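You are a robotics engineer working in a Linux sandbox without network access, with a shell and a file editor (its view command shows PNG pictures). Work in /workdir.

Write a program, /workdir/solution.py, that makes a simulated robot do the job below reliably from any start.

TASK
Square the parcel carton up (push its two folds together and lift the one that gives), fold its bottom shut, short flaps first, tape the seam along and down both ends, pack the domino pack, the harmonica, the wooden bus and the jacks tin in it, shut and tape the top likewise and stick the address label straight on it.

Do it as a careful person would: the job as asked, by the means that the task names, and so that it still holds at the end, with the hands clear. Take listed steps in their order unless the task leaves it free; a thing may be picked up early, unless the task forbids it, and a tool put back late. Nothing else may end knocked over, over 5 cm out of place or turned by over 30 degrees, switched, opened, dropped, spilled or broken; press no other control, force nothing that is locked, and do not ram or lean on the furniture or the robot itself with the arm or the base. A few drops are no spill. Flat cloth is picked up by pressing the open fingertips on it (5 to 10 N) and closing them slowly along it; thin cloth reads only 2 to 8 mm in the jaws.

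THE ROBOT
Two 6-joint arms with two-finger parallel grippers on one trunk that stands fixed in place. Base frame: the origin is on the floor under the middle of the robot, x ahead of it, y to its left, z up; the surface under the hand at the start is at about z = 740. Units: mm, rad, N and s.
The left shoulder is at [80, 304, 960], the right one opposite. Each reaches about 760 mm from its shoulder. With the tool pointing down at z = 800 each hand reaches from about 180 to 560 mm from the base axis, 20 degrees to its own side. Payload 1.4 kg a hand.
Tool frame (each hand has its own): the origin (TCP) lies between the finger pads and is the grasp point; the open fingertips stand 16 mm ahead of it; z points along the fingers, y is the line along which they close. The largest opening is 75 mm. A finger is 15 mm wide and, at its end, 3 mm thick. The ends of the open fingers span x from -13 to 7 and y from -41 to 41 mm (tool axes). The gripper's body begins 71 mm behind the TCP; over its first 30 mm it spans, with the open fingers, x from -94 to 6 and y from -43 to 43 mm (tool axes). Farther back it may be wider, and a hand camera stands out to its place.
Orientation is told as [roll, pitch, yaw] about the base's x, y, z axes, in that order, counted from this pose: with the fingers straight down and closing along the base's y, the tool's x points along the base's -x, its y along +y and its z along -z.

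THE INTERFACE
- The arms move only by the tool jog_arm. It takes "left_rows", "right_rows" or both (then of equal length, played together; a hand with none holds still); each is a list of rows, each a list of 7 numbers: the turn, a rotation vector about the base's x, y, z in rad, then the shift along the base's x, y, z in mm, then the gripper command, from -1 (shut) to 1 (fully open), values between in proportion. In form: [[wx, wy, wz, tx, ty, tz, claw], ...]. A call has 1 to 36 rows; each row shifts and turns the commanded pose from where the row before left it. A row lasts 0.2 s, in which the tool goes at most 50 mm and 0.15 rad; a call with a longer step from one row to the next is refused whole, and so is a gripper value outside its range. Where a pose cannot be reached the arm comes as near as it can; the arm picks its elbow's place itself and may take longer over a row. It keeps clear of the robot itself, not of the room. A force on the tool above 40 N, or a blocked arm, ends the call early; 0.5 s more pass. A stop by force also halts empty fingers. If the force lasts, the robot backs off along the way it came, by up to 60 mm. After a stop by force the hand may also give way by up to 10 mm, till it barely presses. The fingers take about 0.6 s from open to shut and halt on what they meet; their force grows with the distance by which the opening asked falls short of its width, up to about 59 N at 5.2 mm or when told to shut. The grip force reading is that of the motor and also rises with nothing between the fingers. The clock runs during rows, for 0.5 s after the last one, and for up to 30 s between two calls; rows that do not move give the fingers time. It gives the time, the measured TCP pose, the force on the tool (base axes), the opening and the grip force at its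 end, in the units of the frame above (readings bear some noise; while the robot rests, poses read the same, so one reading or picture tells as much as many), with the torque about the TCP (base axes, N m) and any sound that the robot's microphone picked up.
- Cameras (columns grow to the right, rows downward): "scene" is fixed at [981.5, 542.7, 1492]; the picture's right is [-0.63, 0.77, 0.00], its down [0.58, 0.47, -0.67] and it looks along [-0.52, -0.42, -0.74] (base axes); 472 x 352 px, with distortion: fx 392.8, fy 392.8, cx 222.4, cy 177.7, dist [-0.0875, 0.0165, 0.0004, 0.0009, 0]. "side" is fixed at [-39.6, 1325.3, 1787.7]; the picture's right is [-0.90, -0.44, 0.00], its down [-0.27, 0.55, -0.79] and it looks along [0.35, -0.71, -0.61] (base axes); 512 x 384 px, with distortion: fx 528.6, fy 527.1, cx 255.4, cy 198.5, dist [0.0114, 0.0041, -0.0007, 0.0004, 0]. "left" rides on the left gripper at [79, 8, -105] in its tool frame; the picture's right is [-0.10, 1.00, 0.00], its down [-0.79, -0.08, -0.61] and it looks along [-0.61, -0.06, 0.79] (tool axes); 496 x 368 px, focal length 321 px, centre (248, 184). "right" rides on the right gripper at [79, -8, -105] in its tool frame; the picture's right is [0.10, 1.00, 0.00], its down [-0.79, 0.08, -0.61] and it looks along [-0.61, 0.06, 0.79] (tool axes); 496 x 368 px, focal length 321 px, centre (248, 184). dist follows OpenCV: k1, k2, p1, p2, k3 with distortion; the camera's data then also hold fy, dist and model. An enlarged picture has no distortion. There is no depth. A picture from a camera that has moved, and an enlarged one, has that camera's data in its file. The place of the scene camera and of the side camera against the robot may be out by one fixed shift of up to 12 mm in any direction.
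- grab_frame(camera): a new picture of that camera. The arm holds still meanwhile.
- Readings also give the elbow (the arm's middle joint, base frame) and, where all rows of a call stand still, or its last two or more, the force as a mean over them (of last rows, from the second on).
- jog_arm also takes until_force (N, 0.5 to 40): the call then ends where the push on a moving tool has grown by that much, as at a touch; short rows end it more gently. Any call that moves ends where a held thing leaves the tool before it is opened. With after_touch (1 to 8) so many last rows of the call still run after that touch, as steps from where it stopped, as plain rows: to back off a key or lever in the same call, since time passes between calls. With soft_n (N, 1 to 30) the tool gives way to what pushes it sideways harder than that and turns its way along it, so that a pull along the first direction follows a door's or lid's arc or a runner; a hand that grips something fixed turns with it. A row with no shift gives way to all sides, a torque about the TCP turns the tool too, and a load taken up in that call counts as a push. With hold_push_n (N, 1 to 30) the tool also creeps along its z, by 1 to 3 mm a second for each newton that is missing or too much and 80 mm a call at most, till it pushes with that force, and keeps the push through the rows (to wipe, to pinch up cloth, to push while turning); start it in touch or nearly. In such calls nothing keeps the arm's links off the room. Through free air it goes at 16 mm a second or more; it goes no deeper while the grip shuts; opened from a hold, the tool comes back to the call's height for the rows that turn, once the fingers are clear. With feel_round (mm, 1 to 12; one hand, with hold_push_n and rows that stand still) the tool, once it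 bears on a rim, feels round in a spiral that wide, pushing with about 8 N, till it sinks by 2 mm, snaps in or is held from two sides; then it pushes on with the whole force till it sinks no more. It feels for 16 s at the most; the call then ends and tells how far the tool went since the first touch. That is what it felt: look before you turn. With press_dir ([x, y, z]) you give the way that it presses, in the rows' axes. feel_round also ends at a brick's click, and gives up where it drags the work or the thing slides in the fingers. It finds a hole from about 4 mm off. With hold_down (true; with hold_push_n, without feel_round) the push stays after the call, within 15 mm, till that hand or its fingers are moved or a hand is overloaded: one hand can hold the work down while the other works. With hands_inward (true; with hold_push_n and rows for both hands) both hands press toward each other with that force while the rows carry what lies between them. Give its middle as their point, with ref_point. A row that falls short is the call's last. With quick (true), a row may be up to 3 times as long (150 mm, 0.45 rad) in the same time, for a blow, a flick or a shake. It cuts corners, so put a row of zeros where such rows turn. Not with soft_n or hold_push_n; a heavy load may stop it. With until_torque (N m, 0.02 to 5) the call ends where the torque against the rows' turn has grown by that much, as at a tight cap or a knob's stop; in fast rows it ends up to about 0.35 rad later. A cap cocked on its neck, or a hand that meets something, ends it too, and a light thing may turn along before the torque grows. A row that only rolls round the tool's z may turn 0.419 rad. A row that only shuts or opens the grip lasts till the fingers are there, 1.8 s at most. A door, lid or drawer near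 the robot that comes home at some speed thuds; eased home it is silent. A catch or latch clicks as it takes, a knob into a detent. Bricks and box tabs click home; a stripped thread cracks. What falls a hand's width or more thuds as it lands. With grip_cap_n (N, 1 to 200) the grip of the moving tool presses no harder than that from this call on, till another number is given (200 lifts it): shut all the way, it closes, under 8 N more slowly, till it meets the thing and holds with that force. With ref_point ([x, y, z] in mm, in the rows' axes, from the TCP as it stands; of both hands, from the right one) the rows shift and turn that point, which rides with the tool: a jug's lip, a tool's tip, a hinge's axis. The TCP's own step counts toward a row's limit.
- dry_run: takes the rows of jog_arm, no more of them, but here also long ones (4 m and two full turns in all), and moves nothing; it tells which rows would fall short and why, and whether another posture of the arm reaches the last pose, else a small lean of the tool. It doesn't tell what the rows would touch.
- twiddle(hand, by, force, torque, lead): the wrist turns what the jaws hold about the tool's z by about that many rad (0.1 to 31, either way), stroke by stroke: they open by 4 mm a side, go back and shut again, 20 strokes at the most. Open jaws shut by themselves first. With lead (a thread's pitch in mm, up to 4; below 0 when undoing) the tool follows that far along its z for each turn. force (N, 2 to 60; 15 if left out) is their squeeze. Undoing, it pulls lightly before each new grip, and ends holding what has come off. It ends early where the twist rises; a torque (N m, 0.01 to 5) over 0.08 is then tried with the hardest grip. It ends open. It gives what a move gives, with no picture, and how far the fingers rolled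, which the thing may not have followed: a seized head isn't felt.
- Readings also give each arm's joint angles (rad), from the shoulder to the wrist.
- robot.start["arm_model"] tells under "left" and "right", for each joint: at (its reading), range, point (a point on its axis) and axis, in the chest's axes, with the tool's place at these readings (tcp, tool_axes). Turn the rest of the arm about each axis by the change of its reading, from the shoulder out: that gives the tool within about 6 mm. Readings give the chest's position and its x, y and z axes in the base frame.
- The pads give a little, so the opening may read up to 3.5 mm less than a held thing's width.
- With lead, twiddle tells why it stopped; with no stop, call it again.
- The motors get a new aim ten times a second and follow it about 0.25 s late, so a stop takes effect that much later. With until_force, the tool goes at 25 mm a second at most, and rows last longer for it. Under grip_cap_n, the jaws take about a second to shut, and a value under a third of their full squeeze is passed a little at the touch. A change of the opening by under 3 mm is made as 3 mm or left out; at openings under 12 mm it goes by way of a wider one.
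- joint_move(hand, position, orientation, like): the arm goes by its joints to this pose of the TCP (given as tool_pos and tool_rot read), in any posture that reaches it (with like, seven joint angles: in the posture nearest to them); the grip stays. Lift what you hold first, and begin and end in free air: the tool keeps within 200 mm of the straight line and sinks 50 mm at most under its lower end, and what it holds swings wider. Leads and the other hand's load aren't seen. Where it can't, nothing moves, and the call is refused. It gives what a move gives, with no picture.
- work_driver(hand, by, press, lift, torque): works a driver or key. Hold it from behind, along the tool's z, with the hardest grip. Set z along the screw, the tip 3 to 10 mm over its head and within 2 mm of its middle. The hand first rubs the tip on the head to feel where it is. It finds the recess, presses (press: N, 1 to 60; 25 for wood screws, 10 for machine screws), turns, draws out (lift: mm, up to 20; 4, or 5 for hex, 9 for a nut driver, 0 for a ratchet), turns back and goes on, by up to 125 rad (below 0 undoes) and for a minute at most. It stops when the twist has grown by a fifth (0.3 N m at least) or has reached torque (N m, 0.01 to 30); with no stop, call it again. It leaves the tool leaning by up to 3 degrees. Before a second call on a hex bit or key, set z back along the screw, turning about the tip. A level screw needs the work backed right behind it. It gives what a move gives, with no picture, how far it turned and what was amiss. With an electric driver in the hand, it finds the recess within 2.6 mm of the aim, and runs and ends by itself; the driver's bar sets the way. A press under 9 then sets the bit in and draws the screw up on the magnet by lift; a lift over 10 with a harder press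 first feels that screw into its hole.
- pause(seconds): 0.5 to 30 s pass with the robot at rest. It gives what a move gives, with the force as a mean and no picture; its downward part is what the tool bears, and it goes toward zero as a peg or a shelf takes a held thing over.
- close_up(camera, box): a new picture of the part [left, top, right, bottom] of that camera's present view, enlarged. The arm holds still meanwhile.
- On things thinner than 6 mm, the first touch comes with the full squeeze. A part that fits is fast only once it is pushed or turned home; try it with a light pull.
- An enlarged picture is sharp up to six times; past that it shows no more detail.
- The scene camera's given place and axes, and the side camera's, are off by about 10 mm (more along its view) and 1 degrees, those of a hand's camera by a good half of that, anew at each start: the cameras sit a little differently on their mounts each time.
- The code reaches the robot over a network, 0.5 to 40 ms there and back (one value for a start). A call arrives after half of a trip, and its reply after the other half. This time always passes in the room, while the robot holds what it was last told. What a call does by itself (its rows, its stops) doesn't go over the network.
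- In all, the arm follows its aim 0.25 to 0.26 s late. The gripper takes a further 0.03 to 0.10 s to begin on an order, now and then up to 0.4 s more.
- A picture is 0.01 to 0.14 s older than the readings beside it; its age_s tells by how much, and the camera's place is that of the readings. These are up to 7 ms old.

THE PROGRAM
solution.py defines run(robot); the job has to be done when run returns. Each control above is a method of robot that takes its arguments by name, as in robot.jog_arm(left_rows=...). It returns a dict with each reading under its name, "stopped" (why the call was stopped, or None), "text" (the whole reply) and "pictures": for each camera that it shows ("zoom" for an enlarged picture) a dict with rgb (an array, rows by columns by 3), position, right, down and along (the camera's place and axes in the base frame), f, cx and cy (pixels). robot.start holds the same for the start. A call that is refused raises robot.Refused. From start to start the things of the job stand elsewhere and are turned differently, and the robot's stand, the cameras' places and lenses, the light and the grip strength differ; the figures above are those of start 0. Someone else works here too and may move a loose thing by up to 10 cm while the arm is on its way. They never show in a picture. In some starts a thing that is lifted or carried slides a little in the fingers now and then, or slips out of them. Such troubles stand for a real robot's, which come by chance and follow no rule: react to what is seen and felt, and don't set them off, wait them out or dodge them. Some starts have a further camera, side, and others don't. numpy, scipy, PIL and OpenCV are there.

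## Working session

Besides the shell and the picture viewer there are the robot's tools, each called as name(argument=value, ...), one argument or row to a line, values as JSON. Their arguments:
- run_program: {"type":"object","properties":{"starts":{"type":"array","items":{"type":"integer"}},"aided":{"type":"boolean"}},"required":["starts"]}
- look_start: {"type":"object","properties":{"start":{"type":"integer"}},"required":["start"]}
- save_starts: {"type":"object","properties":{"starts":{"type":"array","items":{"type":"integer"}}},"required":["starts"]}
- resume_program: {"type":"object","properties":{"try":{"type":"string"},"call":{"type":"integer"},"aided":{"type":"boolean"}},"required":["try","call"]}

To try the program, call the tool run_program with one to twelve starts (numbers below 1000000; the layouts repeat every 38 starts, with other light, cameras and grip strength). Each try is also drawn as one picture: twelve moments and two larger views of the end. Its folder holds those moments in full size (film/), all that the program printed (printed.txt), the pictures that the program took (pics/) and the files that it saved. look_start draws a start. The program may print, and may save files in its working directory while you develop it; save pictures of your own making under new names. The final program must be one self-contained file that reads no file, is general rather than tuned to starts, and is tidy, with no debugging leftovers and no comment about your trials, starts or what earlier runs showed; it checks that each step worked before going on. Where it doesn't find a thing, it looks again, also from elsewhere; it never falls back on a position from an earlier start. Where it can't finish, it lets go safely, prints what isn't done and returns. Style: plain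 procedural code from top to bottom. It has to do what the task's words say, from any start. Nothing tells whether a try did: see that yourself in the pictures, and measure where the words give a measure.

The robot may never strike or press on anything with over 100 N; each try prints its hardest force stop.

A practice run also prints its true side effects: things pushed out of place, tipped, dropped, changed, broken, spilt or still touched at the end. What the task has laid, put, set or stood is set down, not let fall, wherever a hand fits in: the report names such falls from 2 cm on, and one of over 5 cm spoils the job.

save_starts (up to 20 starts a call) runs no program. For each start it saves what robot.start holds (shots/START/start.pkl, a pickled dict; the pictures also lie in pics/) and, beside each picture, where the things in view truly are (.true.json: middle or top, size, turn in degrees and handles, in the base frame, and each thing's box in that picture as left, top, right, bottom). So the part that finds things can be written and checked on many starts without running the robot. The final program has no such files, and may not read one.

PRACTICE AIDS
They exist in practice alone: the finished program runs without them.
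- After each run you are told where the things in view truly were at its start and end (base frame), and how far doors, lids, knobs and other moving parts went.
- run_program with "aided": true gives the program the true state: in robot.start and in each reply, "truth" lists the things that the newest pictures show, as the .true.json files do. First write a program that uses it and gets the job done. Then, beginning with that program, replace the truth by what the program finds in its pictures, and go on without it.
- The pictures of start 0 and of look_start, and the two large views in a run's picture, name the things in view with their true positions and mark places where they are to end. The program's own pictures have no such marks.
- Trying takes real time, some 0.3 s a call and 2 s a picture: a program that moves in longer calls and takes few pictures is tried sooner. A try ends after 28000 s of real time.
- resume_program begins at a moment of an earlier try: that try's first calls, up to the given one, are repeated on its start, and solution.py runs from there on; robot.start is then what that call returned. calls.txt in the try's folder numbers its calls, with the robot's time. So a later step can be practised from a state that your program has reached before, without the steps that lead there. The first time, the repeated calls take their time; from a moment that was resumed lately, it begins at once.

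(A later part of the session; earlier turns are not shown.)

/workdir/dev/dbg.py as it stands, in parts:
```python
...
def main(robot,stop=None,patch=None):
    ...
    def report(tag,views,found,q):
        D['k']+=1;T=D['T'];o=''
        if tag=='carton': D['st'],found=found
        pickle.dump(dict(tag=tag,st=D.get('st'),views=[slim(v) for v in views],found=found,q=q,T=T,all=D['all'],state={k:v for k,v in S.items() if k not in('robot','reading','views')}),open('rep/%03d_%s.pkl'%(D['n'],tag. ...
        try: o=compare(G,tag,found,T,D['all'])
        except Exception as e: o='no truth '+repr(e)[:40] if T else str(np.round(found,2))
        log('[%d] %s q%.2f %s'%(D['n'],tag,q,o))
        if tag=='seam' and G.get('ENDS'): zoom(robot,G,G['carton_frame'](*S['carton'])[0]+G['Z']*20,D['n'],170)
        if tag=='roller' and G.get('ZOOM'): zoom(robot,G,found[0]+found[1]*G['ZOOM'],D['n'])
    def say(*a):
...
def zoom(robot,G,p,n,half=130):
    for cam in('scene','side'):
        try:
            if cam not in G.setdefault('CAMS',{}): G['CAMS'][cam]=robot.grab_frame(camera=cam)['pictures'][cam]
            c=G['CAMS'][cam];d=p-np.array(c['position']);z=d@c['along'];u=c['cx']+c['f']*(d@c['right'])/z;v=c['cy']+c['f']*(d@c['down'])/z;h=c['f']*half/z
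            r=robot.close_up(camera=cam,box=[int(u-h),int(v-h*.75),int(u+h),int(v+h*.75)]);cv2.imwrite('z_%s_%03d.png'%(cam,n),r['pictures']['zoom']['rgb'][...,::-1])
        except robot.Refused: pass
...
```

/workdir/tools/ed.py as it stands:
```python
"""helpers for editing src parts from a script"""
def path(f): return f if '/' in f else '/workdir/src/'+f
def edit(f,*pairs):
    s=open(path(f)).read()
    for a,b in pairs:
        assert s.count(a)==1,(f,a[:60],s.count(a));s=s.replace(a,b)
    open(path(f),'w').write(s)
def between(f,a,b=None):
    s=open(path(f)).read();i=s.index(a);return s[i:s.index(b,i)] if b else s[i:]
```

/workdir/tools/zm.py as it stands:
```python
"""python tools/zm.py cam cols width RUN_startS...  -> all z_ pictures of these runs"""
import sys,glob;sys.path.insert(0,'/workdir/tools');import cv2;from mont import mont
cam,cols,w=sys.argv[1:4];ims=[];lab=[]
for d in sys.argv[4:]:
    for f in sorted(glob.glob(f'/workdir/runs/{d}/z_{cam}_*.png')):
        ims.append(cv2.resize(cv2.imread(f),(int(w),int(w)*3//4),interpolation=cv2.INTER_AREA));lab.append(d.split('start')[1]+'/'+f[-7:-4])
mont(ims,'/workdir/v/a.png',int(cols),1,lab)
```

View /workdir/v/b.png

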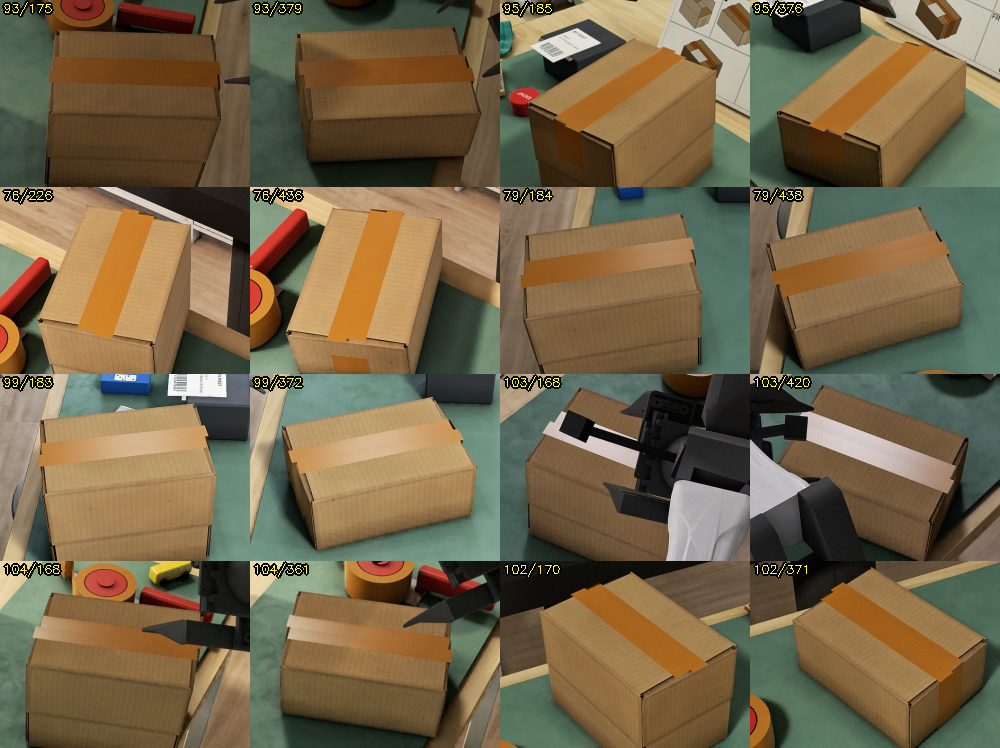

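View /workdir/v/a.png

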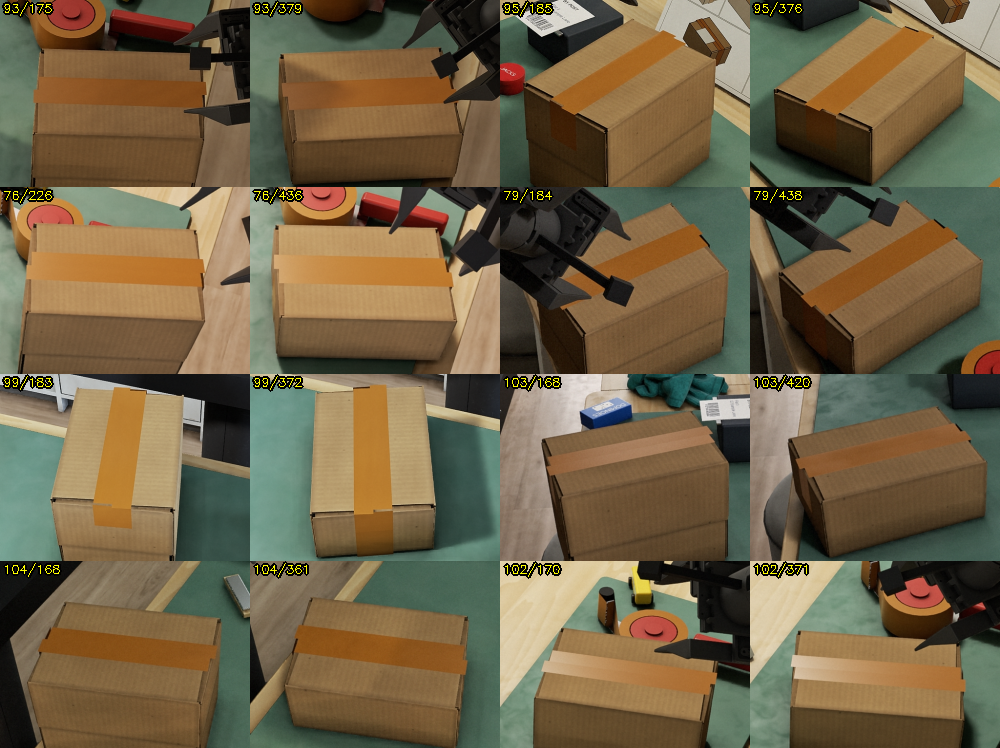

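```bash
cd /workdir; for s in 76 99 102 94; do echo "--- $s"; python3 - <<E
import re
L=open('runs/097_start$s/log.txt').read().split('\n')
for i,l in enumerate(L):
    if 'held gun' in l and 'held gun' not in ''.join(L[i+1:i+3]):
        for x in L[i:i+9]: print(x[:190])
        print()
E
done
```

```text
--- 76
[198] held gun q0.93 [ 2.8 -1.4  2.2] err centre [ 4.1  0.7 10.5] handle [ 4.7  2.  11.2] tilt -0.3
  [199] r r [ 495.  -10. 1055.] F[ 6.  1. -3.] w21.8 
  [200] r r [ 493.  -10. 1056.] F[ 4.  1. -3.] w21.8 
  [201] r r [ 482.  -11. 1058.] F[11.  3. -1.] w21.8 
[201] roller q0.00 along -122.9 side -3.0 up -37.9 psi 0.38 roll -0.01 yaw 0.02
  [202] r r [ 470.  -16. 1100.] F[-1.  0. -6.] w21.8 
[202] roller q0.00 along -122.3 side -0.5 up 6.7 psi 0.44 roll 0.00 yaw 0.00
  [203] r r [ 398.  -40. 1092.] F[3. 1. 6.] w21.8  heard: rip, rip
[203] roller q0.00 along -86.3 side -0.5 up 14.6 psi 0.68 roll 0.01 yaw -0.01

[408] held gun q0.92 [-0.3 -1.   2.1] err centre [2.9 4.2 7.3] handle [2.8 5.  7.7] tilt -0.8
  [409] r r [522.  -9. 979.] F[ 6.  0. -4.] w21.8 
  [410] r r [521. -11. 984.] F[-2. -0. -5.] w21.8 
  [411] r r [509. -13. 981.] F[ 3.  3. -5.] w21.8 
[411] roller q0.00 along -121.5 side -2.5 up -40.6 psi 0.37 roll -0.01 yaw 0.01
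  [412] r r [ 499.  -18. 1021.] F[ 5.  1. -4.] w21.8 
[412] roller q0.00 along -123.1 side -0.0 up 1.6 psi 0.44 roll 0.00 yaw -0.01
  [413] r r [ 427.  -46. 1016.] F[3. 0. 5.] w21.8  heard: rip
[413] roller q0.00 along -85.7 side -1.4 up 12.2 psi 0.68 roll 0.01 yaw -0.02

--- 99
[155] held gun q0.93 [-1.1  0.   2. ] err centre [3.9 1.  0.1] handle [4.9 1.4 1.3] tilt -0.8
  [156] r r [ 516.  -65. 1054.] F[ 4.  0. -2.] w21.8 
  [157] r r [ 517.  -65. 1059.] F[-3.  0. -6.] w21.8 
  [158] r r [ 508.  -66. 1055.] F[11.  2. -2.] w21.8 
[158] roller q0.00 along -123.5 side -2.7 up -40.9 psi 0.37 roll -0.01 yaw 0.01
  [159] r r [ 495.  -70. 1096.] F[ 1.  0. -4.] w21.8  heard: rip
[159] roller q0.00 along -121.5 side 0.2 up 2.1 psi 0.44 roll 0.00 yaw -0.00
  [160] r r [ 419.  -87. 1087.] F[1. 1. 4.] w21.8  heard: rip, rip
[160] roller q0.00 along -79.9 side 0.2 up 6.6 psi 0.65 roll 0.01 yaw -0.01

[344] held gun q0.93 [-2.5 -0.1  1.4] err centre [ 3.4  1.8 -0.9] handle [ 4.   2.2 -0.1] tilt -0.5
  [345] r r [529. -34. 980.] F[ 6.  1. -4.] w21.8 
  [346] r r [529. -35. 985.] F[-5. -0. -6.] w21.8 
  [347] r r [519. -38. 981.] F[10.  3. -2.] w21.8 
[347] roller q0.00 along -121.2 side -2.0 up -41.7 psi 0.37 roll -0.01 yaw 0.01
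  [348] r r [ 508.  -43. 1022.] F[ 5.  1. -2.] w21.8  heard: rip
[348] roller q0.00 along -121.1 side 0.9 up 2.2 psi 0.44 roll 0.01 yaw -0.00
  [349] r r [ 435.  -70. 1013.] F[ 2. -0.  4.] w21.8  heard: rip, rip
[349] roller q0.00 along -78.7 side -0.9 up 6.2 psi 0.64 roll 0.00 yaw -0.01

--- 102
[142] held gun q0.90 [ 0.9 -0.2  0.6] err centre [2.5 3.1 2.5] handle [3.3 2.5 3.3] tilt 0.1
  [143] r r [ 511.  -31. 1055.] F[ 6.  1. -2.] w21.8 
  [144] r r [ 511.  -32. 1055.] F[ 3.  0. -3.] w21.8 
  [145] r r [ 501.  -33. 1057.] F[11.  2. -2.] w21.9 
[145] roller q0.00 along -121.9 side -2.2 up -39.6 psi 0.37 roll -0.01 yaw 0.01
  [146] r r [ 489.  -37. 1098.] F[ 5.  1. -2.] w21.8 
[146] roller q0.00 along -121.2 side -0.2 up 4.5 psi 0.44 roll 0.00 yaw -0.00
  [147] r r [ 413.  -56. 1090.] F[3. 2. 4.] w21.8  heard: rip, rip
[147] roller q0.00 along -79.9 side -1.6 up 9.7 psi 0.65 roll 0.00 yaw -0.02

[343] held gun q0.83 [-1.7  0.9  0.5] err centre [3.4 3.8 0.8] handle [2.7 3.3 0.7] tilt 0.2
  [344] r r [524. -22. 978.] F[ 6.  2. -4.] w21.8 
  [345] r r [524. -22. 982.] F[ 1.  0. -5.] w21.8 
  [346] r r [515. -25. 983.] F[ 6.  4. -6.] w21.8 
[346] roller q0.00 along -121.7 side -1.9 up -39.0 psi 0.37 roll -0.00 yaw 0.01
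  [347] r r [ 503.  -31. 1024.] F[ 6.  0. -2.] w21.8  heard: rip
[347] roller q0.00 along -120.6 side -0.3 up 4.4 psi 0.43 roll 0.00 yaw -0.00
  [348] r r [ 431.  -61. 1015.] F[3. 0. 3.] w21.8  heard: rip, rip
[348] roller q0.00 along -77.0 side 0.8 up 8.2 psi 0.64 roll 0.00 yaw -0.01

--- 94
[150] held gun q0.95 [-0.   0.7  0.9] err centre [5.3 4.6 0.1] handle [5.9 5.3 0.6] tilt 0.2
  [151] r r [ 483.  -26. 1059.] F[ 6.  0. -3.] w21.7 
  [152] r r [ 484.  -25. 1064.] F[-4.  0. -6.] w21.7 
  [153] r r [ 474.  -27. 1061.] F[ 3.  4. -6.] w21.7 
[153] roller q0.00 along -122.8 side -1.5 up -40.5 psi 0.37 roll -0.00 yaw 0.01
  [154] r r [ 462.  -31. 1101.] F[ 5.  1. -2.] w21.7 
[154] roller q0.00 along -122.4 side -0.7 up 1.7 psi 0.43 roll 0.00 yaw 0.00
  [155] r r [ 388.  -56. 1092.] F[1. 1. 3.] w21.7  heard: rip, rip
[155] roller q0.00 along -81.6 side 0.8 up 7.1 psi 0.65 roll 0.01 yaw -0.01

[365] held gun q0.93 [2.8 1.  0.9] err centre [7.  5.2 6.9] handle [6.3 5.  6.7] tilt -0.3
  [366] r r [536. -63. 983.] F[ 6. -0. -3.] w21.7 
  [367] r r [534. -63. 984.] F[ 7. -1. -4.] w21.7 
  [368] r r [525. -66. 986.] F[ 3.  2. -5.] w21.7 
[368] roller q0.00 along -122.1 side -0.1 up -37.7 psi 0.37 roll 0.00 yaw 0.01
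  [369] r r [ 514.  -69. 1024.] F[ 2.  1. -4.] w21.7  heard: rip
[369] roller q0.00 along -122.4 side 0.8 up 3.2 psi 0.44 roll 0.01 yaw 0.00
  [370] r r [ 438.  -94. 1017.] F[3. 1. 4.] w21.7  heard: rip, rip
[370] roller q0.00 along -78.7 side 1.2 up 9.4 psi 0.64 roll 0.01 yaw -0.00
```

```bash
cd /workdir; cat > /tmp/fw.py <<'E'
import re,glob,sys
for f in sorted(glob.glob('/workdir/runs/%s_start*/log.txt'%sys.argv[1])):
    L=open(f).read().split('\n');sec=''
    for i,l in enumerate(L):
        if l.startswith('==='): sec=l.split()[4] if len(l.split())>4 else ''
        if 'held gun' in l and 'held gun' not in ''.join(L[i+1:i+3]) and 'roller' in ''.join(L[i+1:i+6]):
            e=re.search(r'err centre \[(.*?)\]',l);R=[x for x in L[i:i+9] if 'roller' in x];J=[x for x in L[i:i+9] if x.startswith('  [')]
            g=lambda x:re.search(r'along (\S+) side (\S+) up (\S+) psi (\S+)',x).groups()
            print(f.split('/')[3][4:],sec[:3],'rip' if 'rip' in J[3] else '---',e and e[1],g(R[0]),g(R[1])[:3],re.search(r'F\[.*?\]',J[2])[0])
E
python3 /tmp/fw.py 09[67]; grep -n "def gun_solid" -A22 src/p4_things.py; grep -n "ROLLER\b" src/p4_things.py | head -3
```

```text
start76 bot --- 3.1 2.7 8.8 ('-121.7', '-2.0', '-38.4', '0.36') ('-122.2', '0.4', '3.3') F[11.  3. -1.]
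start76 top rip 2.6 3.3 7.7 ('-121.6', '-2.5', '-40.0', '0.37') ('-123.6', '-0.8', '3.4') F[11.  4. -1.]
start79 bot --- 3.3 4.1 2.3 ('-122.3', '-1.3', '-38.6', '0.37') ('-123.2', '0.6', '3.6') F[ 9.  2. -2.]
start86 bot rip 4.4 1.8 2.3 ('-125.7', '-0.2', '-40.3', '0.38') ('-122.0', '-0.4', '5.9') F[11.  5. -2.]
start86 top rip 3.3 4.  0.8 ('-123.7', '0.2', '-40.9', '0.38') ('-122.6', '2.1', '4.2') F[10.  4. -3.]
start90 bot --- 3.9 4.6 0.8 ('-120.6', '-3.0', '-42.4', '0.36') ('-120.3', '1.1', '-0.2') F[10.  4. -1.]
start90 bot ---  3.8  6.7 -1.2 ('-120.7', '0.1', '-43.5', '0.36') ('-121.0', '2.1', '0.3') F[12.  4. -2.]
start90 top rip 1.8 5.8 2.  ('-120.7', '-1.3', '-39.1', '0.37') ('-120.4', '0.8', '4.2') F[ 6.  3. -6.]
start92 bot --- -0.2 -2.2  4.9 ('-122.1', '-3.2', '-40.0', '0.37') ('-122.5', '0.4', '0.4') F[ 6.  2. -4.]
start92 top rip  1.1 -2.1  1.1 ('-118.7', '-4.0', '-41.5', '0.36') ('-120.1', '-0.6', '3.0') F[11.  3. -3.]
start93 bot --- -2.   5.6 10.9 ('-123.0', '-2.7', '-40.9', '0.37') ('-121.1', '-1.0', '1.2') F[11.  2. -1.]
start93 bot --- -2.4  4.8 11.8 ('-123.9', '-3.3', '-37.0', '0.38') ('-119.6', '-3.0', '3.9') F[12.  1. -0.]
start94 bot --- 5.7 4.5 1.9 ('-122.5', '-3.2', '-37.8', '0.37') ('-122.2', '-1.5', '3.3') F[ 6.  3. -4.]
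start94 top rip 6.1 0.3 1.4 ('-121.5', '-1.8', '-40.5', '0.37') ('-122.2', '2.0', '2.7') F[11.  5. -2.]
start95 bot ---  4.1 -0.   1.2 ('-122.1', '-3.3', '-41.2', '0.37') ('-121.0', '0.7', '1.0') F[ 7.  3. -3.]
start95 bot ---  5.2  0.2 -0.6 ('-120.4', '-4.3', '-40.9', '0.36') ('-120.2', '0.9', '0.1') F[ 5.  3. -5.]
start95 bot rip  4.9 -1.2 -0.  ('-121.4', '-3.7', '-40.6', '0.37') ('-118.2', '0.6', '3.1') F[ 4.  2. -5.]
start96 bot rip 6.6 3.7 1.6 ('-123.6', '-0.3', '-39.0', '0.38') ('-120.7', '-2.4', '5.7') F[ 6.  2. -6.]
start96 top rip  4.8  4.3 -0.2 ('-123.4', '0.4', '-40.2', '0.37') ('-122.1', '2.5', '4.0') F[ 6.  4. -6.]
start97 bot rip 3.9 3.1 3.2 ('-121.8', '-0.2', '-38.6', '0.37') ('-122.6', '3.5', '2.9') F[ 4.  2. -6.]
start97 top rip 3.3 3.4 1.5 ('-122.6', '0.4', '-39.6', '0.37') ('-122.3', '2.5', '4.8') F[10.  4. -3.]
start98 bot --- 6.4 0.6 2.1 ('-124.2', '-1.3', '-41.3', '0.38') ('-122.2', '-2.6', '3.8') F[10.  3. -4.]
start98 top rip 4.6 1.2 2.6 ('-122.6', '-1.2', '-39.9', '0.37') ('-124.1', '2.6', '1.9') F[10.  3. -1.]
start99 bot rip 3.6 1.3 0.3 ('-123.8', '-2.2', '-41.1', '0.37') ('-122.7', '1.0', '1.5') F[12.  2. -1.]
start99 top rip 2.9 1.1 0.4 ('-121.3', '-2.1', '-42.0', '0.36') ('-123.3', '1.4', '0.1') F[10.  2. -2.]
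start100 bot ---  7.1 10.   0.1 ('-126.2', '-1.0', '-40.8', '0.38') ('-126.0', '3.5', '0.2') F[12.  1. -2.]
start102 bot --- 2.5 3.1 2.5 ('-121.9', '-2.2', '-39.6', '0.37') ('-121.2', '-0.2', '4.5') F[11.  2. -2.]
start102 top rip 3.4 3.8 0.8 ('-121.7', '-1.9', '-39.0', '0.37') ('-120.6', '-0.3', '4.4') F[ 6.  4. -6.]
start103 bot --- 3.2 3.1 2.7 ('-124.0', '-1.0', '-39.8', '0.38') ('-123.3', '-0.4', '2.4') F[13.  3. -1.]
start103 top rip 3.1 3.8 0.3 ('-122.2', '-1.3', '-42.1', '0.37') ('-123.1', '2.3', '1.1') F[11.  3. -2.]
start104 bot --- 2.4 2.  1.4 ('-119.3', '-1.1', '-39.1', '0.36') ('-120.1', '0.6', '3.5') F[ 6.  2. -3.]
start104 top rip 1.6 2.5 0.9 ('-119.8', '-1.0', '-41.0', '0.36') ('-119.1', '1.8', '3.3') F[10.  3. -4.]
start76 bot ---  4.1  0.7 10.5 ('-122.9', '-3.0', '-37.9', '0.38') ('-122.3', '-0.5', '6.7') F[11.  3. -1.]
start76 top --- 2.9 4.2 7.3 ('-121.5', '-2.5', '-40.6', '0.37') ('-123.1', '-0.0', '1.6') F[ 3.  3. -5.]
start79 bot rip 2.8 2.5 3.4 ('-121.4', '-3.7', '-38.2', '0.37') ('-121.7', '-1.4', '5.1') F[ 9.  3. -2.]
start79 top rip -0.6  3.4 -4.  ('-122.2', '-1.0', '-38.3', '0.37') ('-122.6', '1.1', '3.9') F[10.  4. -3.]
start93 bot --- 2.5 4.4 1.7 ('-121.1', '-3.8', '-40.1', '0.36') ('-122.1', '-1.6', '1.9') F[ 9.  2. -1.]
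start93 top rip 2.1 6.6 0.2 ('-120.1', '-0.8', '-40.0', '0.37') ('-119.1', '1.6', '3.3') F[11.  3. -2.]
start94 bot --- 5.3 4.6 0.1 ('-122.8', '-1.5', '-40.5', '0.37') ('-122.4', '-0.7', '1.7') F[ 3.  4. -6.]
start94 top rip 7.  5.2 6.9 ('-122.1', '-0.1', '-37.7', '0.37') ('-122.4', '0.8', '3.2') F[ 3.  2. -5.]
start95 bot --- 3.7 0.2 0.2 ('-121.7', '-3.0', '-42.0', '0.37') ('-121.7', '2.1', '-0.3') F[ 8.  3. -3.]
start95 top rip  3.5  1.3 -0.2 ('-121.0', '-3.7', '-41.8', '0.36') ('-121.6', '-0.5', '1.9') F[12.  3. -1.]
start99 bot rip 3.9 1.  0.1 ('-123.5', '-2.7', '-40.9', '0.37') ('-121.5', '0.2', '2.1') F[11.  2. -2.]
start99 top rip  3.4  1.8 -0.9 ('-121.2', '-2.0', '-41.7', '0.37') ('-121.1', '0.9', '2.2') F[10.  3. -2.]
125:def gun_solid(middle, R, nose=True):
126-    """The tape gun: x runs from the handle to the roller, z along the roller."""
127-    solid = [(middle + R @ vec(x, -17.5, 0), R, vec(21.5, 11.5, 16)) for x in (-131.5, -88.5, -45.5)]
128-    solid += drum(middle + R @ ROLL, R, 54, 25)
129-    if nose:
130-        solid += [(middle + R @ vec(112, -36, 0), R @ rot(Z * -0.5), vec(42, 18, GUN_HALF_WIDTH)),
131-                  (middle + R @ ROLL, R, vec(22, 22, GUN_HALF_WIDTH))]
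132-    return solid
133-
134-
135-def lying_gun(x, y, yaw, nose=True):
136-    return gun_solid(vec(x, y, BOARD_TOP + GUN_HALF_WIDTH), rot(Z * yaw), nose)
137-
138-
139-def feeder_solid(x, y, yaw):
140-    return [(vec(x, y, BOARD_TOP + FEEDER[2] / 2), rot(Z * yaw), FEEDER / 2)]
141-
142-
143-def label_solid(x, y, yaw, z=BOARD_TOP + FEEDER[2]):
144-    return [(vec(x, y, z), rot(Z * yaw), LABEL / 2)]
145-
146-
147-def item_signal(name, view):
20:ROLL, ROLLER, ROLLER_RADIUS, GUN_HALF_WIDTH = vec(38, 11, 0), vec(142, -51, 0), 11.5, 29
```

```bash
cd /workdir; grep "===" runs/097_start104/log.txt | sed -n 7,11p; grep "===" runs/097_start93/log.txt | sed -n 9,10p; sed -n '/=== .*tape the bottom/,/=== .*turn the carton over/p' runs/097_start104/log.txt | cut -c1-170; cat dev/drv.py | head -40
```

```text
=== [87] turn the carton for taping  t=252 real=250 cpu=20
=== [98] fold the bottom's long flaps  t=288 real=299 cpu=23
=== [121] tape the bottom  t=366 real=408 cpu=28
=== [168] turn the carton over  t=502 real=676 cpu=33
=== [181] pack the harmonica  t=545 real=728 cpu=36
=== [128] tape the bottom  t=384 real=438 cpu=29
=== [175] turn the carton over  t=521 real=694 cpu=34
=== [121] tape the bottom  t=366 real=408 cpu=28
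  [122] r r [ 340. -382. 1045.] F[-0. -0. -0.] w75.0 
  [123] l l [ 338.  -79. 1014.] F[-2.  3. -2.] w74.7 
  [124] l l [ 336.  -96. 1008.] F[ 1. -3.  1.] w74.7 
  [125] l l [ 342. -103.  934.] F[-1.  0.  6.] w74.7 
  [126] l l [335. -97. 915.] F[ 1. -2. 18.] w74.5 
  [127] r r [ 435. -304.  941.] F[-1.  0. -0.] w75.0 
[128] gun q0.89 [ 484.7 -319.1    0. ]
  [129] r r [ 455. -334.  825.] F[ 2.  0. -0.] w54.9 
  [130] r r [ 448. -338.  826.] F[ 1.  0. -0.] w54.9 
  [131] r r [ 449. -338.  812.] F[ 1. -0.  2.] w54.9 
[132] gun q0.64 at [ 482.9 -321.3] 2.1 err [-1.1 -3.2] -0.1 tilt 0
  [133] r r [ 449. -337.  764.] F[-0. -1.  2.] w54.9 
  [134] r r [ 449. -337.  764.] F[-0.  0.  0.] w21.9 
  [135] r r [ 435. -337.  831.] F[-1.  2. -6.] w21.9 
  [136] r r [ 463. -129. 1154.] F[-0.  0. -5.] w21.9 
  [137] r r [ 455.  -44. 1110.] F[-1. -0. -4.] w21.9 
[138] held gun q0.37 [ 0.2 -1.6  4.3] err centre [3.6 0.4 2.4] handle [5.1 1.1 3.5] tilt 0.0
  [139] r r [ 497.  -30. 1054.] F[-4.  0. -5.] w21.9 
[140] held gun q0.48 [-1.3 -1.5  1.5] err centre [2.4 2.  1.4] handle [5.  0.8 2.4] tilt 0.8
  [141] r r [ 495.  -31. 1052.] F[ 4.  1. -3.] w21.9 
  [142] r r [ 492.  -30. 1055.] F[ 3.  0. -3.] w21.9 
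  [143] r r [ 480.  -33. 1057.] F[ 6.  2. -3.] w21.9 
[143] roller q0.00 along -119.3 side -1.1 up -39.1 psi 0.36 roll -0.00 yaw 0.01
  [144] r r [ 469.  -37. 1097.] F[ 3.  1. -2.] w21.9 
[144] roller q0.00 along -120.1 side 0.6 up 3.5 psi 0.43 roll 0.00 yaw 0.00
  [145] r r [ 395.  -60. 1089.] F[1. 1. 2.] w21.9  heard: rip, rip
[145] roller q0.00 along -78.8 side -0.3 up 8.7 psi 0.65 roll 0.00 yaw -0.01
  [146] l l [317. -77. 939.] F[1. 0. 0.] w74.7 
  [147] l l [405. -13. 924.] F[-1. -0.  1.] w0.0 
  [148] l l [400. -11. 913.] F[-2.  2. 20.] w0.0 
  [149] r r [ 196. -121. 1069.] F[1. 1. 1.] w21.9  heard: rip, rip, rip, rip, rip
  [150] r r [ 196. -121. 1069.] F[1. 1. 1.] w21.9 
[150] roller q0.00 along 96.8 side -0.6 up 9.4 psi 0.86 roll -0.00 yaw -0.00
  [151] r r [ 163. -129. 1046.] F[ 0.  0. -3.] w21.9 
[151] roller q0.00 along 135.4 side -3.8 up -17.1 psi 0.83 roll -0.02 yaw 0.00
  [152] r r [ 168. -129. 1020.] F[-2.  0. -4.] w21.9  heard: rip
[152] roller q0.00 along 125.0 side -0.2 up -38.4 psi 0.87 roll -0.00 yaw 0.00
  [153] r r [ 205. -119. 1046.] F[-6. -2. -5.] w21.9  heard: snap
[153] roller q0.00 along 124.6 side -0.6 up -36.6 psi 0.62 roll -0.01 yaw 0.00
  [154] r r [ 164. -130. 1121.] F[ 0. -0. -6.] w21.9 
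[154] roller q0.00 along 137.4 side -2.8 up 55.8 psi 0.81 roll -0.00 yaw -0.01
  [155] l l [402. -11. 961.] F[ 1. -0. -1.] w0.0 
  [156] l l [ 330.  388. 1043.] F[2. 0. 1.] w0.0 
  [157] r r [ 435. -256.  979.] F[ 1.  1. -3.] w21.9 
  [158] r r [ 447. -334.  822.] F[ 0. -0. -4.] w21.9 
  [159] r r [ 455. -337.  812.] F[ 0. -0. -2.] w21.9 
  [160] r r [ 448. -336.  778.] F[-0.  0. -2.] w21.9 
  [161] r r [ 449. -338.  778.] F[-1.  0. -2.] w21.9 
  [162] r r [ 450. -338.  765.] F[-0.  0.  1.] w21.9 
  [163] r r [ 459. -339.  771.] F[-1. -1.  1.] w54.7 
  [164] r r [ 464. -339.  853.] F[ 0. -0. -2.] w54.7 
  [165] lr l [ 339.  140. 1133.] F[ 1. -0.  2.] w75.0 r [ 352. -292. 1106.] F[ 0.  0. -2.] w74.9 
  [166] lr l [ 319.   98. 1150.] F[-0. -0. -1.] w75.0 r [ 317. -283. 1127.] F[ 0.  0. -0.] w74.9 
[168] carton q0.81 on flaps [400.7 -71. ] 17.2 sh 90.0 fl [90. 90. 80. 80.] | err [-0.1  1.1  0.2] -1.2 wz -1.00 TRUE sh 87.4 fl [93, 93, 90, 90]
[168] seam q0.39 [62. 39. 57. 66.]
=== [168] turn the carton over  t=502 real=676 cpu=33
"""dev driver: loads the parts into one namespace G and records pictures with truth"""
import glob,pickle,cv2,numpy as np,time
np.set_printoptions(precision=1,suppress=True,linewidth=200)
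def load(upto=9):
    G={}
    for f in sorted(glob.glob('/workdir/src/p[0-9]_*.py'))[:upto]: exec(compile(open(f).read(),f,'exec'),G)
    return G
def pack(k): return dict(k,rgb=cv2.imencode('.png',k['rgb'])[1])
def unpack(k): return dict(k,rgb=cv2.imdecode(k['rgb'],1))
def survey(G,f,n=99):
    """views of a run-084 style recording"""
    V=pickle.load(open(f,'rb'));S=G['state'];H=G['HANDS'];T={};views=[]
    S.update(mount={},errors={h:np.zeros(15) for h in H},opening={h:75 for h in H},load={h:np.zeros((0,4)) for h in H})
    from lib import rpy_of
    for i in range(0,min(len(V),n),2):
        S['reading']={h+k:val for h,_,(p,R),_,_ in V[i:i+2] for k,val in(('_tool_pos',p),('_tool_rot',rpy_of(R)),('_grip_width',74.9))}
        for h,k,_,_,t in V[i:i+2]:
            views.append(G['make_view'](h,unpack(k)));T.update({a['name']:a for a in t or []})
    return (views[:18]+views[20:] if len(views)==22 else views),T

def calibrated(G,s):
    import os
    f=f'/workdir/dev/cache_{s}.pkl';V,T=survey(G,f'/workdir/runs/084_start{s}/survey.pkl')
    if not os.path.exists(f):
        V,B,F,r=G['calibrate'](V);pickle.dump((G['state']['errors'],B,F),open(f,'wb'))
    E,B,F=pickle.load(open(f,'rb'));G['state']['errors']=E
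    V=[G['place_camera'](v,E[v['hand']]) for v in V]
    return [dict(v,free=G['unhidden'](v)) for v in V],T,B,F
def gauge(G,T,B):
    """true (centre,yaw deg) -> my frame"""
    b=T['packing board'];d=B[2]-np.radians(b['yaw']+90);d=np.clip(d,-.004,.004);Q=G['rot'](G['Z']*d);o=np.array(b['centre'],float)
    return lambda t:(np.r_[B[:2],o[2]]+Q@(np.array(t['centre'])-o),np.radians(t['yaw'])+d)
S84=(0,1,7,9,14,15,19,24,33,35,36,37)
```

```bash
cd /workdir; python3 - <<'E'
import sys;sys.path.insert(0,'tools')
from ed import edit
edit('dev/dbg.py',("        if tag=='roller' and G.get('ZOOM')","        if tag=='roller' and G.get('HOOK'): h=G.pop('HOOK');h(G,sys._getframe(2).f_locals,lambda at,half=130:zoom(robot,G,found[0]+found[1]*at,D['n'],half))\n        if tag=='roller' and G.get('ZOOM')"))
E
cat > solution.py <<'E'
import sys;sys.path.insert(0,'/workdir/dev'); import dbg
def hook(G,V,zoom):
    roll,w,S=V['roll'],V['wall'],G['state']
    zoom(-110,110)
    for F,sl in ((6,.38),(6,.26),(9,.38),(9,.26)):
        G['log']('--- try',F,sl)
        roll((-w,-42,sl,F),speed=4);roll((-w,-20,sl,F),speed=4)
        G['command']('grab_frame',camera='left');T=G['D']['T'];c=T.get('parcel carton');G['log']({k:c[k] for k in c if k!='box'} if c else None)
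        if 'rip' in S['heard']: break
        roll((-w-8,-20,sl),(-w-8,-42,sl))
    zoom(-110,110)
    raise KeyError('done')
def run(robot): dbg.main(robot,patch=lambda G:G.update(HOOK=hook))
E
```

```text
(no output)
```

resume_program(
  try="097_start104",
  call=121,
  aided=true,
)

```text
start 104: the program ran to its end; ended at 429 s after 31 calls; force stops 0; side effects: parcel back bottom is still touched; parcel front bottom is still touched; parcel gun is still touched; picture: runs/098_start104/film.png
truly, at the start (base frame, mm): parcel carton middle [505.0, 55.0, 751.0], turned -90.0 degrees; domino pack middle [365.0, 387.0, 763.0], turned 179.0 degrees; parcel carton inside top [465.0, 55.0, 827.0], turned -90.0 degrees; harmonica middle [434.0, 256.0, 759.0], turned 135.0 degrees; wooden bus middle [454.0, -448.0, 764.0], turned 56.0 degrees; jacks tin middle [532.0, 405.0, 763.0], turned 100.0 degrees; address label middle [573.0, 290.0, 824.0], turned -90.0 degrees; red tape gun middle [489.0, -321.0, 778.0], turned 2.0 degrees; teal painting shirt middle [481.0, 579.0, 772.0], its own corners (two of the hem, then the upper outer ends) [[396.0, 565.0, 742.0], [473.0, 583.0, 741.0], [529.0, 481.0, 741.0], [424.0, 653.0, 741.0]], the middle of its top edge [571.0, 552.0, 742.0], 20% lying open; parcel carton right bottom flap middle [425.0, -130.0, 753.0], turned to -0.0 degrees (shut 90.0, open 0.0); parcel carton back bottom flap middle [421.0, -95.0, 760.0], turned to 0.0 degrees (shut 90.0, open 0.0); parcel carton right wall middle [505.0, -130.0, 753.0], turned to 2.0 degrees (shut 90.0, open 0.0); parcel carton back wall middle [505.0, -95.0, 760.0], turned to 178.0 degrees (shut 90.0, open 0.0)
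truly, at the end (base frame, mm): parcel carton middle [382.0, 2.0, 872.0], turned -162.0 degrees; domino pack middle [365.0, 387.0, 763.0], turned 179.0 degrees; parcel carton inside top [404.0, -71.0, 912.0], turned -162.0 degrees; harmonica middle [434.0, 256.0, 759.0], turned 135.0 degrees; wooden bus middle [454.0, -448.0, 764.0], turned 55.0 degrees; jacks tin middle [532.0, 405.0, 763.0], turned 100.0 degrees; address label middle [573.0, 290.0, 824.0], turned -90.0 degrees; parcel carton right bottom flap middle [331.0, -95.0, 911.0], turned to 92.6 degrees (shut 90.0, open 0.0); parcel carton right wall middle [295.0, -106.0, 870.0], turned to 87.4 degrees (shut 90.0, open 0.0); red tape gun middle [515.0, -43.0, 1049.0], turned 17.0 degrees; parcel carton back bottom flap middle [409.0, -109.0, 918.0], turned to 90.4 degrees (shut 90.0, open 0.0); parcel carton front bottom flap middle [392.0, -34.0, 917.0], turned to 90.4 degrees (shut 90.0, open 0.0); parcel carton back wall middle [422.0, -146.0, 873.0], turned to 92.6 degrees (shut 90.0, open 0.0); parcel carton right top flap middle [297.0, -105.0, 790.0], turned to 0.0 degrees (shut 90.0, open 0.0); parcel carton left bottom flap middle [471.0, -48.0, 914.0], turned to 92.8 degrees (shut 90.0, open 0.0); parcel carton back top flap middle [424.0, -147.0, 789.0], turned to -1.3 degrees (shut 90.0, open 0.0)
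truly, parts that move: parcel carton right bottom flap turns from 90 (shut) to 0 (open) degrees: -0 at the start, -0 to 155.3 on the way, 92.6 at the end; parcel carton back bottom flap turns from 90 (shut) to 0 (open) degrees: 0 at the start, -7.4 to 90.4 on the way, 90.4 at the end; parcel carton right wall turns from 90 (shut) to 0 (open) degrees: 2 at the start, 2 to 130.6 on the way, 87.4 at the end; parcel carton back wall turns from 90 (shut) to 0 (open) degrees: 178 at the start, 49.4 to 178 on the way, 92.6 at the end; parcel carton left bottom flap turns from 90 (shut) to 0 (open) degrees: 0 at the start, -0.2 to 155.6 on the way, 92.8 at the end; parcel carton left wall turns from 90 (shut) to 0 (open) degrees: 2 at the start, 2 to 130.6 on the way, 87.4 at the end; parcel carton front bottom flap turns from 90 (shut) to 0 (open) degrees: 0 at the start, -0.8 to 90.4 on the way, 90.4 at the end; parcel carton right top flap turns from 90 (shut) to 0 (open) degrees: -0 at the start, -0 to -0 on the way, 0 at the end
CRASH tape the bottom KeyError('done')
```

```bash
cd /workdir; tail -32 runs/098_start104/log.txt | cut -c1-420; python3 tools/zm.py scene 2 480 098_start104; cp v/a.png v/b.png;python3 tools/zm.py side 2 480 098_start104; python3 -c "
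import cv2,numpy as np
a,b=cv2.imread('v/a.png'),cv2.imread('v/b.png');cv2.imwrite('v/a.png',np.vstack([a,b]))"
```

```text
[138] held gun q0.61 [-4.3 -1.   1.8] err centre [3.8 0.8 2. ] handle [4.3 1.7 3.1] tilt 0.2
  [139] r r [ 498.  -32. 1055.] F[-0.  0. -4.] w21.9 
[140] held gun q0.43 [-0.1 -1.2  3.1] err centre [2.8 0.2 1.9] handle [3.9 0.9 2.5] tilt -0.3
  [141] r r [ 495.  -32. 1051.] F[ 4.  0. -3.] w21.9 
  [142] r r [ 493.  -31. 1054.] F[ 0. -2. -5.] w21.9 
  [143] r r [ 481.  -33. 1057.] F[ 6.  2. -3.] w21.9 
[143] roller q0.00 along -119.9 side -1.9 up -39.3 psi 0.36 roll -0.01 yaw 0.01
--- try 6 0.38
  [144] r r [ 481.  -33. 1057.] F[10.  2. -2.] w21.9 
[144] roller q0.00 along -119.7 side -1.9 up -39.5 psi 0.36 roll -0.01 yaw 0.01
  [145] r r [ 478.  -34. 1078.] F[ 3.  1. -6.] w21.9  heard: rip
[145] roller q0.00 along -114.1 side -1.4 up -18.8 psi 0.35 roll -0.00 yaw 0.01
{'name': 'parcel carton', 'centre': [382.0, 2.0, 872.0], 'size': [220.0, 91.0, 4.0], 'yaw': -162.0, 'tilt': 90, 'foot_top_z': [824.0, 920.0]}
^^^^^
  File "/workdir/src/p9_run.py", line 209, in succeeds
    action()
    ~~~~~~^^
  File "/workdir/src/p9_run.py", line 116, in tape
    in_one_piece = tape_seam()
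  File "/workdir/src/p6_tape.py", line 192, in tape_seam
    roll((-wall, TAPE_END, FAR_SLANT, 6), speed=4)
    ~~~~^^^^^^^^^^^^^^^^^^^^^^^^^^^^^^^^^^^^^^^^^^
  File "/workdir/src/p6_tape.py", line 176, in roll
    report("roller", [], (top, near), 0)
    ~~~~~~^^^^^^^^^^^^^^^^^^^^^^^^^^^^^^
  File "/workdir/dev/dbg.py", line 42, in report
    if tag=='roller' and G.get('HOOK'): h=G.pop('HOOK');h(G,sys._getframe(2).f_locals,lambda at,half=130:zoom(robot,G,found[0]+found[1]*at,D['n'],half))
                                                        ~^^^^^^^^^^^^^^^^^^^^^^^^^^^^^^^^^^^^^^^^^^^^^^^^^^^^^^^^^^^^^^^^^^^^^^^^^^^^^^^^^^^^^^^^^^^^^^^
  File "solution.py", line 12, in hook
    raise KeyError('done')
KeyError: 'done'
```

View /workdir/v/a.png

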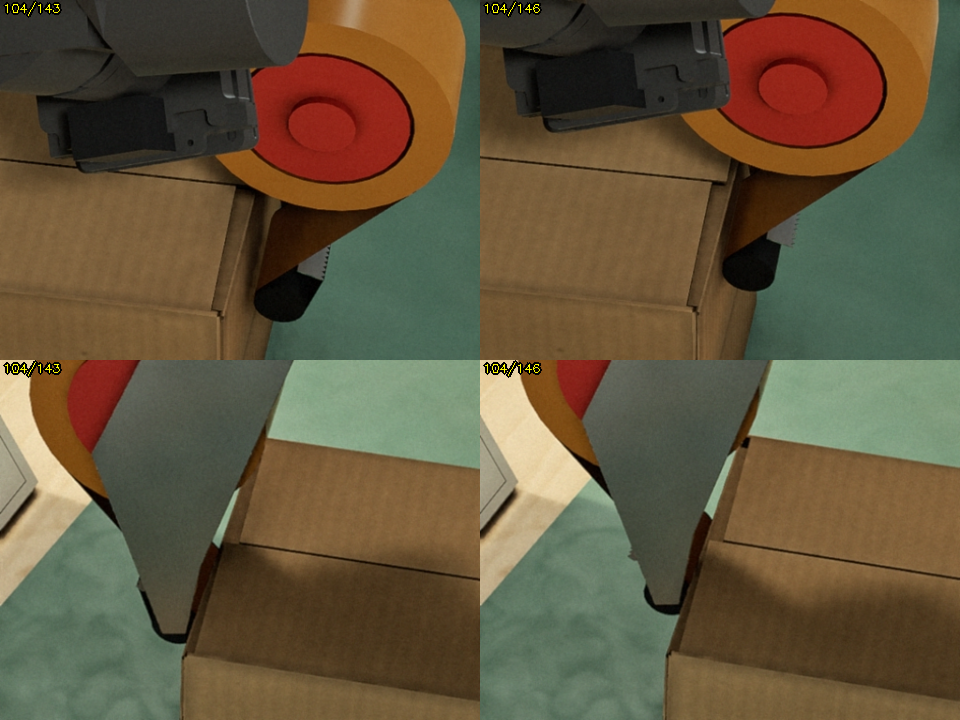

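```bash
cd /workdir/dev; sed -n 1,200p feas.py
```

```text
"""offline: run the steps with a perfect robot on the true layouts; report reach and clearance"""
import sys;sys.path.insert(0,'/workdir/dev')
from drv import *;import lib,traceback,os
def setup(s):
    G=load();S=G['state'];T=lib.alltruth(s);H=G['HANDS'];vec=G['vec']
    r0=pickle.load(open(f'/workdir/shots/{s}/start.pkl','rb'));r0={k:v for k,v in r0.items() if k!='pictures'}
    class Rb: start=r0;Refused=KeyError
    G['begin'](Rb);E,B,F=pickle.load(open('/workdir/dev/cache_0.pkl','rb'))
    for h in H:
        k=pickle.load(open(f'/workdir/shots/0/start.pkl','rb'))['pictures'][h];r=pickle.load(open(f'/workdir/shots/0/start.pkl','rb'))
        p,R=vec(*r[h+'_tool_pos']),lib.Rrpy(r[h+'_tool_rot']);S['mount'][h]=R.T@(k['position']-p),R.T@G['axes'](k['right'],k['down'],k['along'])
    b=T['packing board'];c=T['parcel carton'];yaw=np.radians(c['yaw']+90);cc=vec(*c['centre'])-G['rot'](G['Z']*yaw)@G['Y']*75
    B=vec(*b['centre'][:2],np.radians(b['yaw']+90));xy=lambda n,d=0:vec(*T[n]['centre'][:2],np.radians(T[n]['yaw']+d))
    lab=xy('address label',90) if 'address label' in T else vec(B[0]+68,B[1]+310,0)
    S['board']=B;G['furnish'](vec(*cc[:2],yaw),xy('red tape gun'),lab)
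    S['items']={}
    for n in G['ITEMS']:
        G['note_item'](n,xy(n) if n in T else vec(*(B[:2]+{'domino pack':(-130,420),'wooden bus':(20,-430),'jacks tin':(-30,300),'harmonica':(-130,270)}[n]),.3))
    W={};S['reading']=dict(r0,text='',stopped=None)
    def note(k,v,what):
        if v<W.get(k,(1e9,))[0]: W[k]=(v,what)
    def command(name,**kw):
        r=S['reading']
        if name!='jog_arm': return r
        P={h:G['read_pose'](h) for h in H};n=len(next(v for k,v in kw.items() if 'rows' in k))
        for i in range(n):
            for h in H:
                if h+'_rows' in kw:
                    w=np.array(kw[h+'_rows'][i]);P[h]=P[h][0]+w[3:6],G['rot'](w[:3])@P[h][1];S['opening'][h]=o=(w[6]+1)*37.5
                    assert np.linalg.norm(w[:3])<=.15 and np.linalg.norm(w[3:6])<=50
                    r[h+'_grip_width']=o if o>0 else S.get("width",3)
            if i%2==0 or i==n-1:
                Q={h:G['joints_for'](h,*P[h]) for h in H};Bl={h:G['arm_balls'](h,Q[h][0],G['tool_balls'](h)) for h in H}
                note('gap',G['balls_gap'](*Bl.values()),'')
                for h in H:
                    if h+'_rows' not in kw: continue
                    note('ik',Q[h][1]*100,h[0]+str(int(np.minimum(Q[h][0]-G['JOINT_LOW'],G['JOINT_HIGH']-Q[h][0]).argmin())))
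                    note('trunk',G['own_room'](h,Q[h][0],Bl[h]),h[0])
                    for k,sol in S['solids'].items():
                        if k not in('carton','table',S.get('touch'),S.get('touch')=='label' and 'feeder'): note('room',(G['distances'](Bl[h][4:,:3],G['stack'](sol))-Bl[h][4:,3]).min(),h[0]+':'+k[:5]+':'+[f.name for f in traceback.extract_stack() if 'src/p' in f.filename and f.name not in('play','move')][-1]+str(P[h][0][2].round()))
        S['heard']+='rip'
        for h in H: r[h+'_tool_pos']=P[h][0];r[h+'_tool_rot']=lib.rpy_of(P[h][1])
        W['rows']=(W.get('rows',(0,))[0]+n,'');return r
    def see_carton(*a,**k):
        m=G['carton_frame'](*S['carton'])[0];G['look']({h:m+G['Z']*25 for h in H},450,1.2);return S['carton'][1]
    def see_flat():
        G['look']({h:vec(*G['flat_place']()[:2],749)+G['Y']*60*G['SIDE'][h] for h in H},360,1.0,1.2);return G['flat_place']()
    def find_gun():
        G['look']({'right':vec(*S['gun'][:2],749)},330,0,1.3);S['width']=22;S['touch']='gun';return S['gun']
    def see_item(n,v,near=None): S['width']=G['ITEMS'][n][0][1];S['touch']=n;return S['items'][n].copy(),1
    def see_label(v): S['touch']='label';return S['label'],1
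    G.update(see_item=see_item,see_label=see_label,measure_held=lambda n:0,gun_still_there=lambda:1,seam_taped=lambda:1,print=lambda *a:0,signal=lambda *a:0,fit_shape=lambda v,s,sh,g,sp:(g,1))
    bw=G['best_way']
    def best_way(n,f):
        w=bw(n,f);note('grasp',G['room_at_item'](n,G['item_grasp'](n,f,*w),G['obstacles']([n])),n[:4]);return w
    G['best_way']=best_way
    sa=G['set_aside']
    def set_aside(n): a=S['items'][n];w=S['way'];sa(n);W['aside %s %s %s>%s'%(n[:4],np.round(w,1),(a-S['board'])[:2].round(),((S['items'][n]-S['board'])*[1,1,10]).round())]=(-1,'')
    G['set_aside']=set_aside
    fr=G['find_route'];jl=G['joint_line']
    def find_route(*a):
        n=[0]
        def j(*b): n[0]+=1;return jl(*b)
        G['joint_line']=j;r=fr(*a);note('tries',-n[0]//3,'');return r
    G.update(find_route=find_route,command=command,report=lambda *a:0,snapshot=lambda h:None,see_carton=see_carton,see_flat=see_flat,find_gun=find_gun,follow_gun=lambda:0,sheet_signal=lambda *a:0,signal=lambda *a,**k:0,fit_shape=lambda v,s,sh,g,*a:(g,1),likeness=lambda *a:1)
    return G,S,W,T
def go(s,patch=None,last=99):
    G,S,W,T=setup(s);o=f"{s} {S['board'][:2].round()}";t=time.time()
    if patch: patch(G)
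    for name,step in G['STEPS'][1:last]:
        W.clear();S['width']=3;S['touch']=None
        try: step()
        except RuntimeError as e: o+=f'\n   FAIL {name}: {e} @{traceback.extract_tb(e.__traceback__)[2].name}';break
        bad=[f'{k} {v:.0f}{w}' for k,(v,w) in W.items() if v<dict(grasp=4,ik=3,gap=6,trunk=0,room=3,rows=0,tries=-100).get(k,0)]
        bad=[b for b in bad if 'aside' not in b or os.environ.get('ASIDE')]
        if bad: o+=f' | {name[-12:]}: '+' '.join(bad)
    return o
if __name__=='__main__':
    from multiprocessing import Pool
    for o in Pool(2).imap(go,[int(a) for a in sys.argv[1:]] or range(38)): print(o,flush=True)
```

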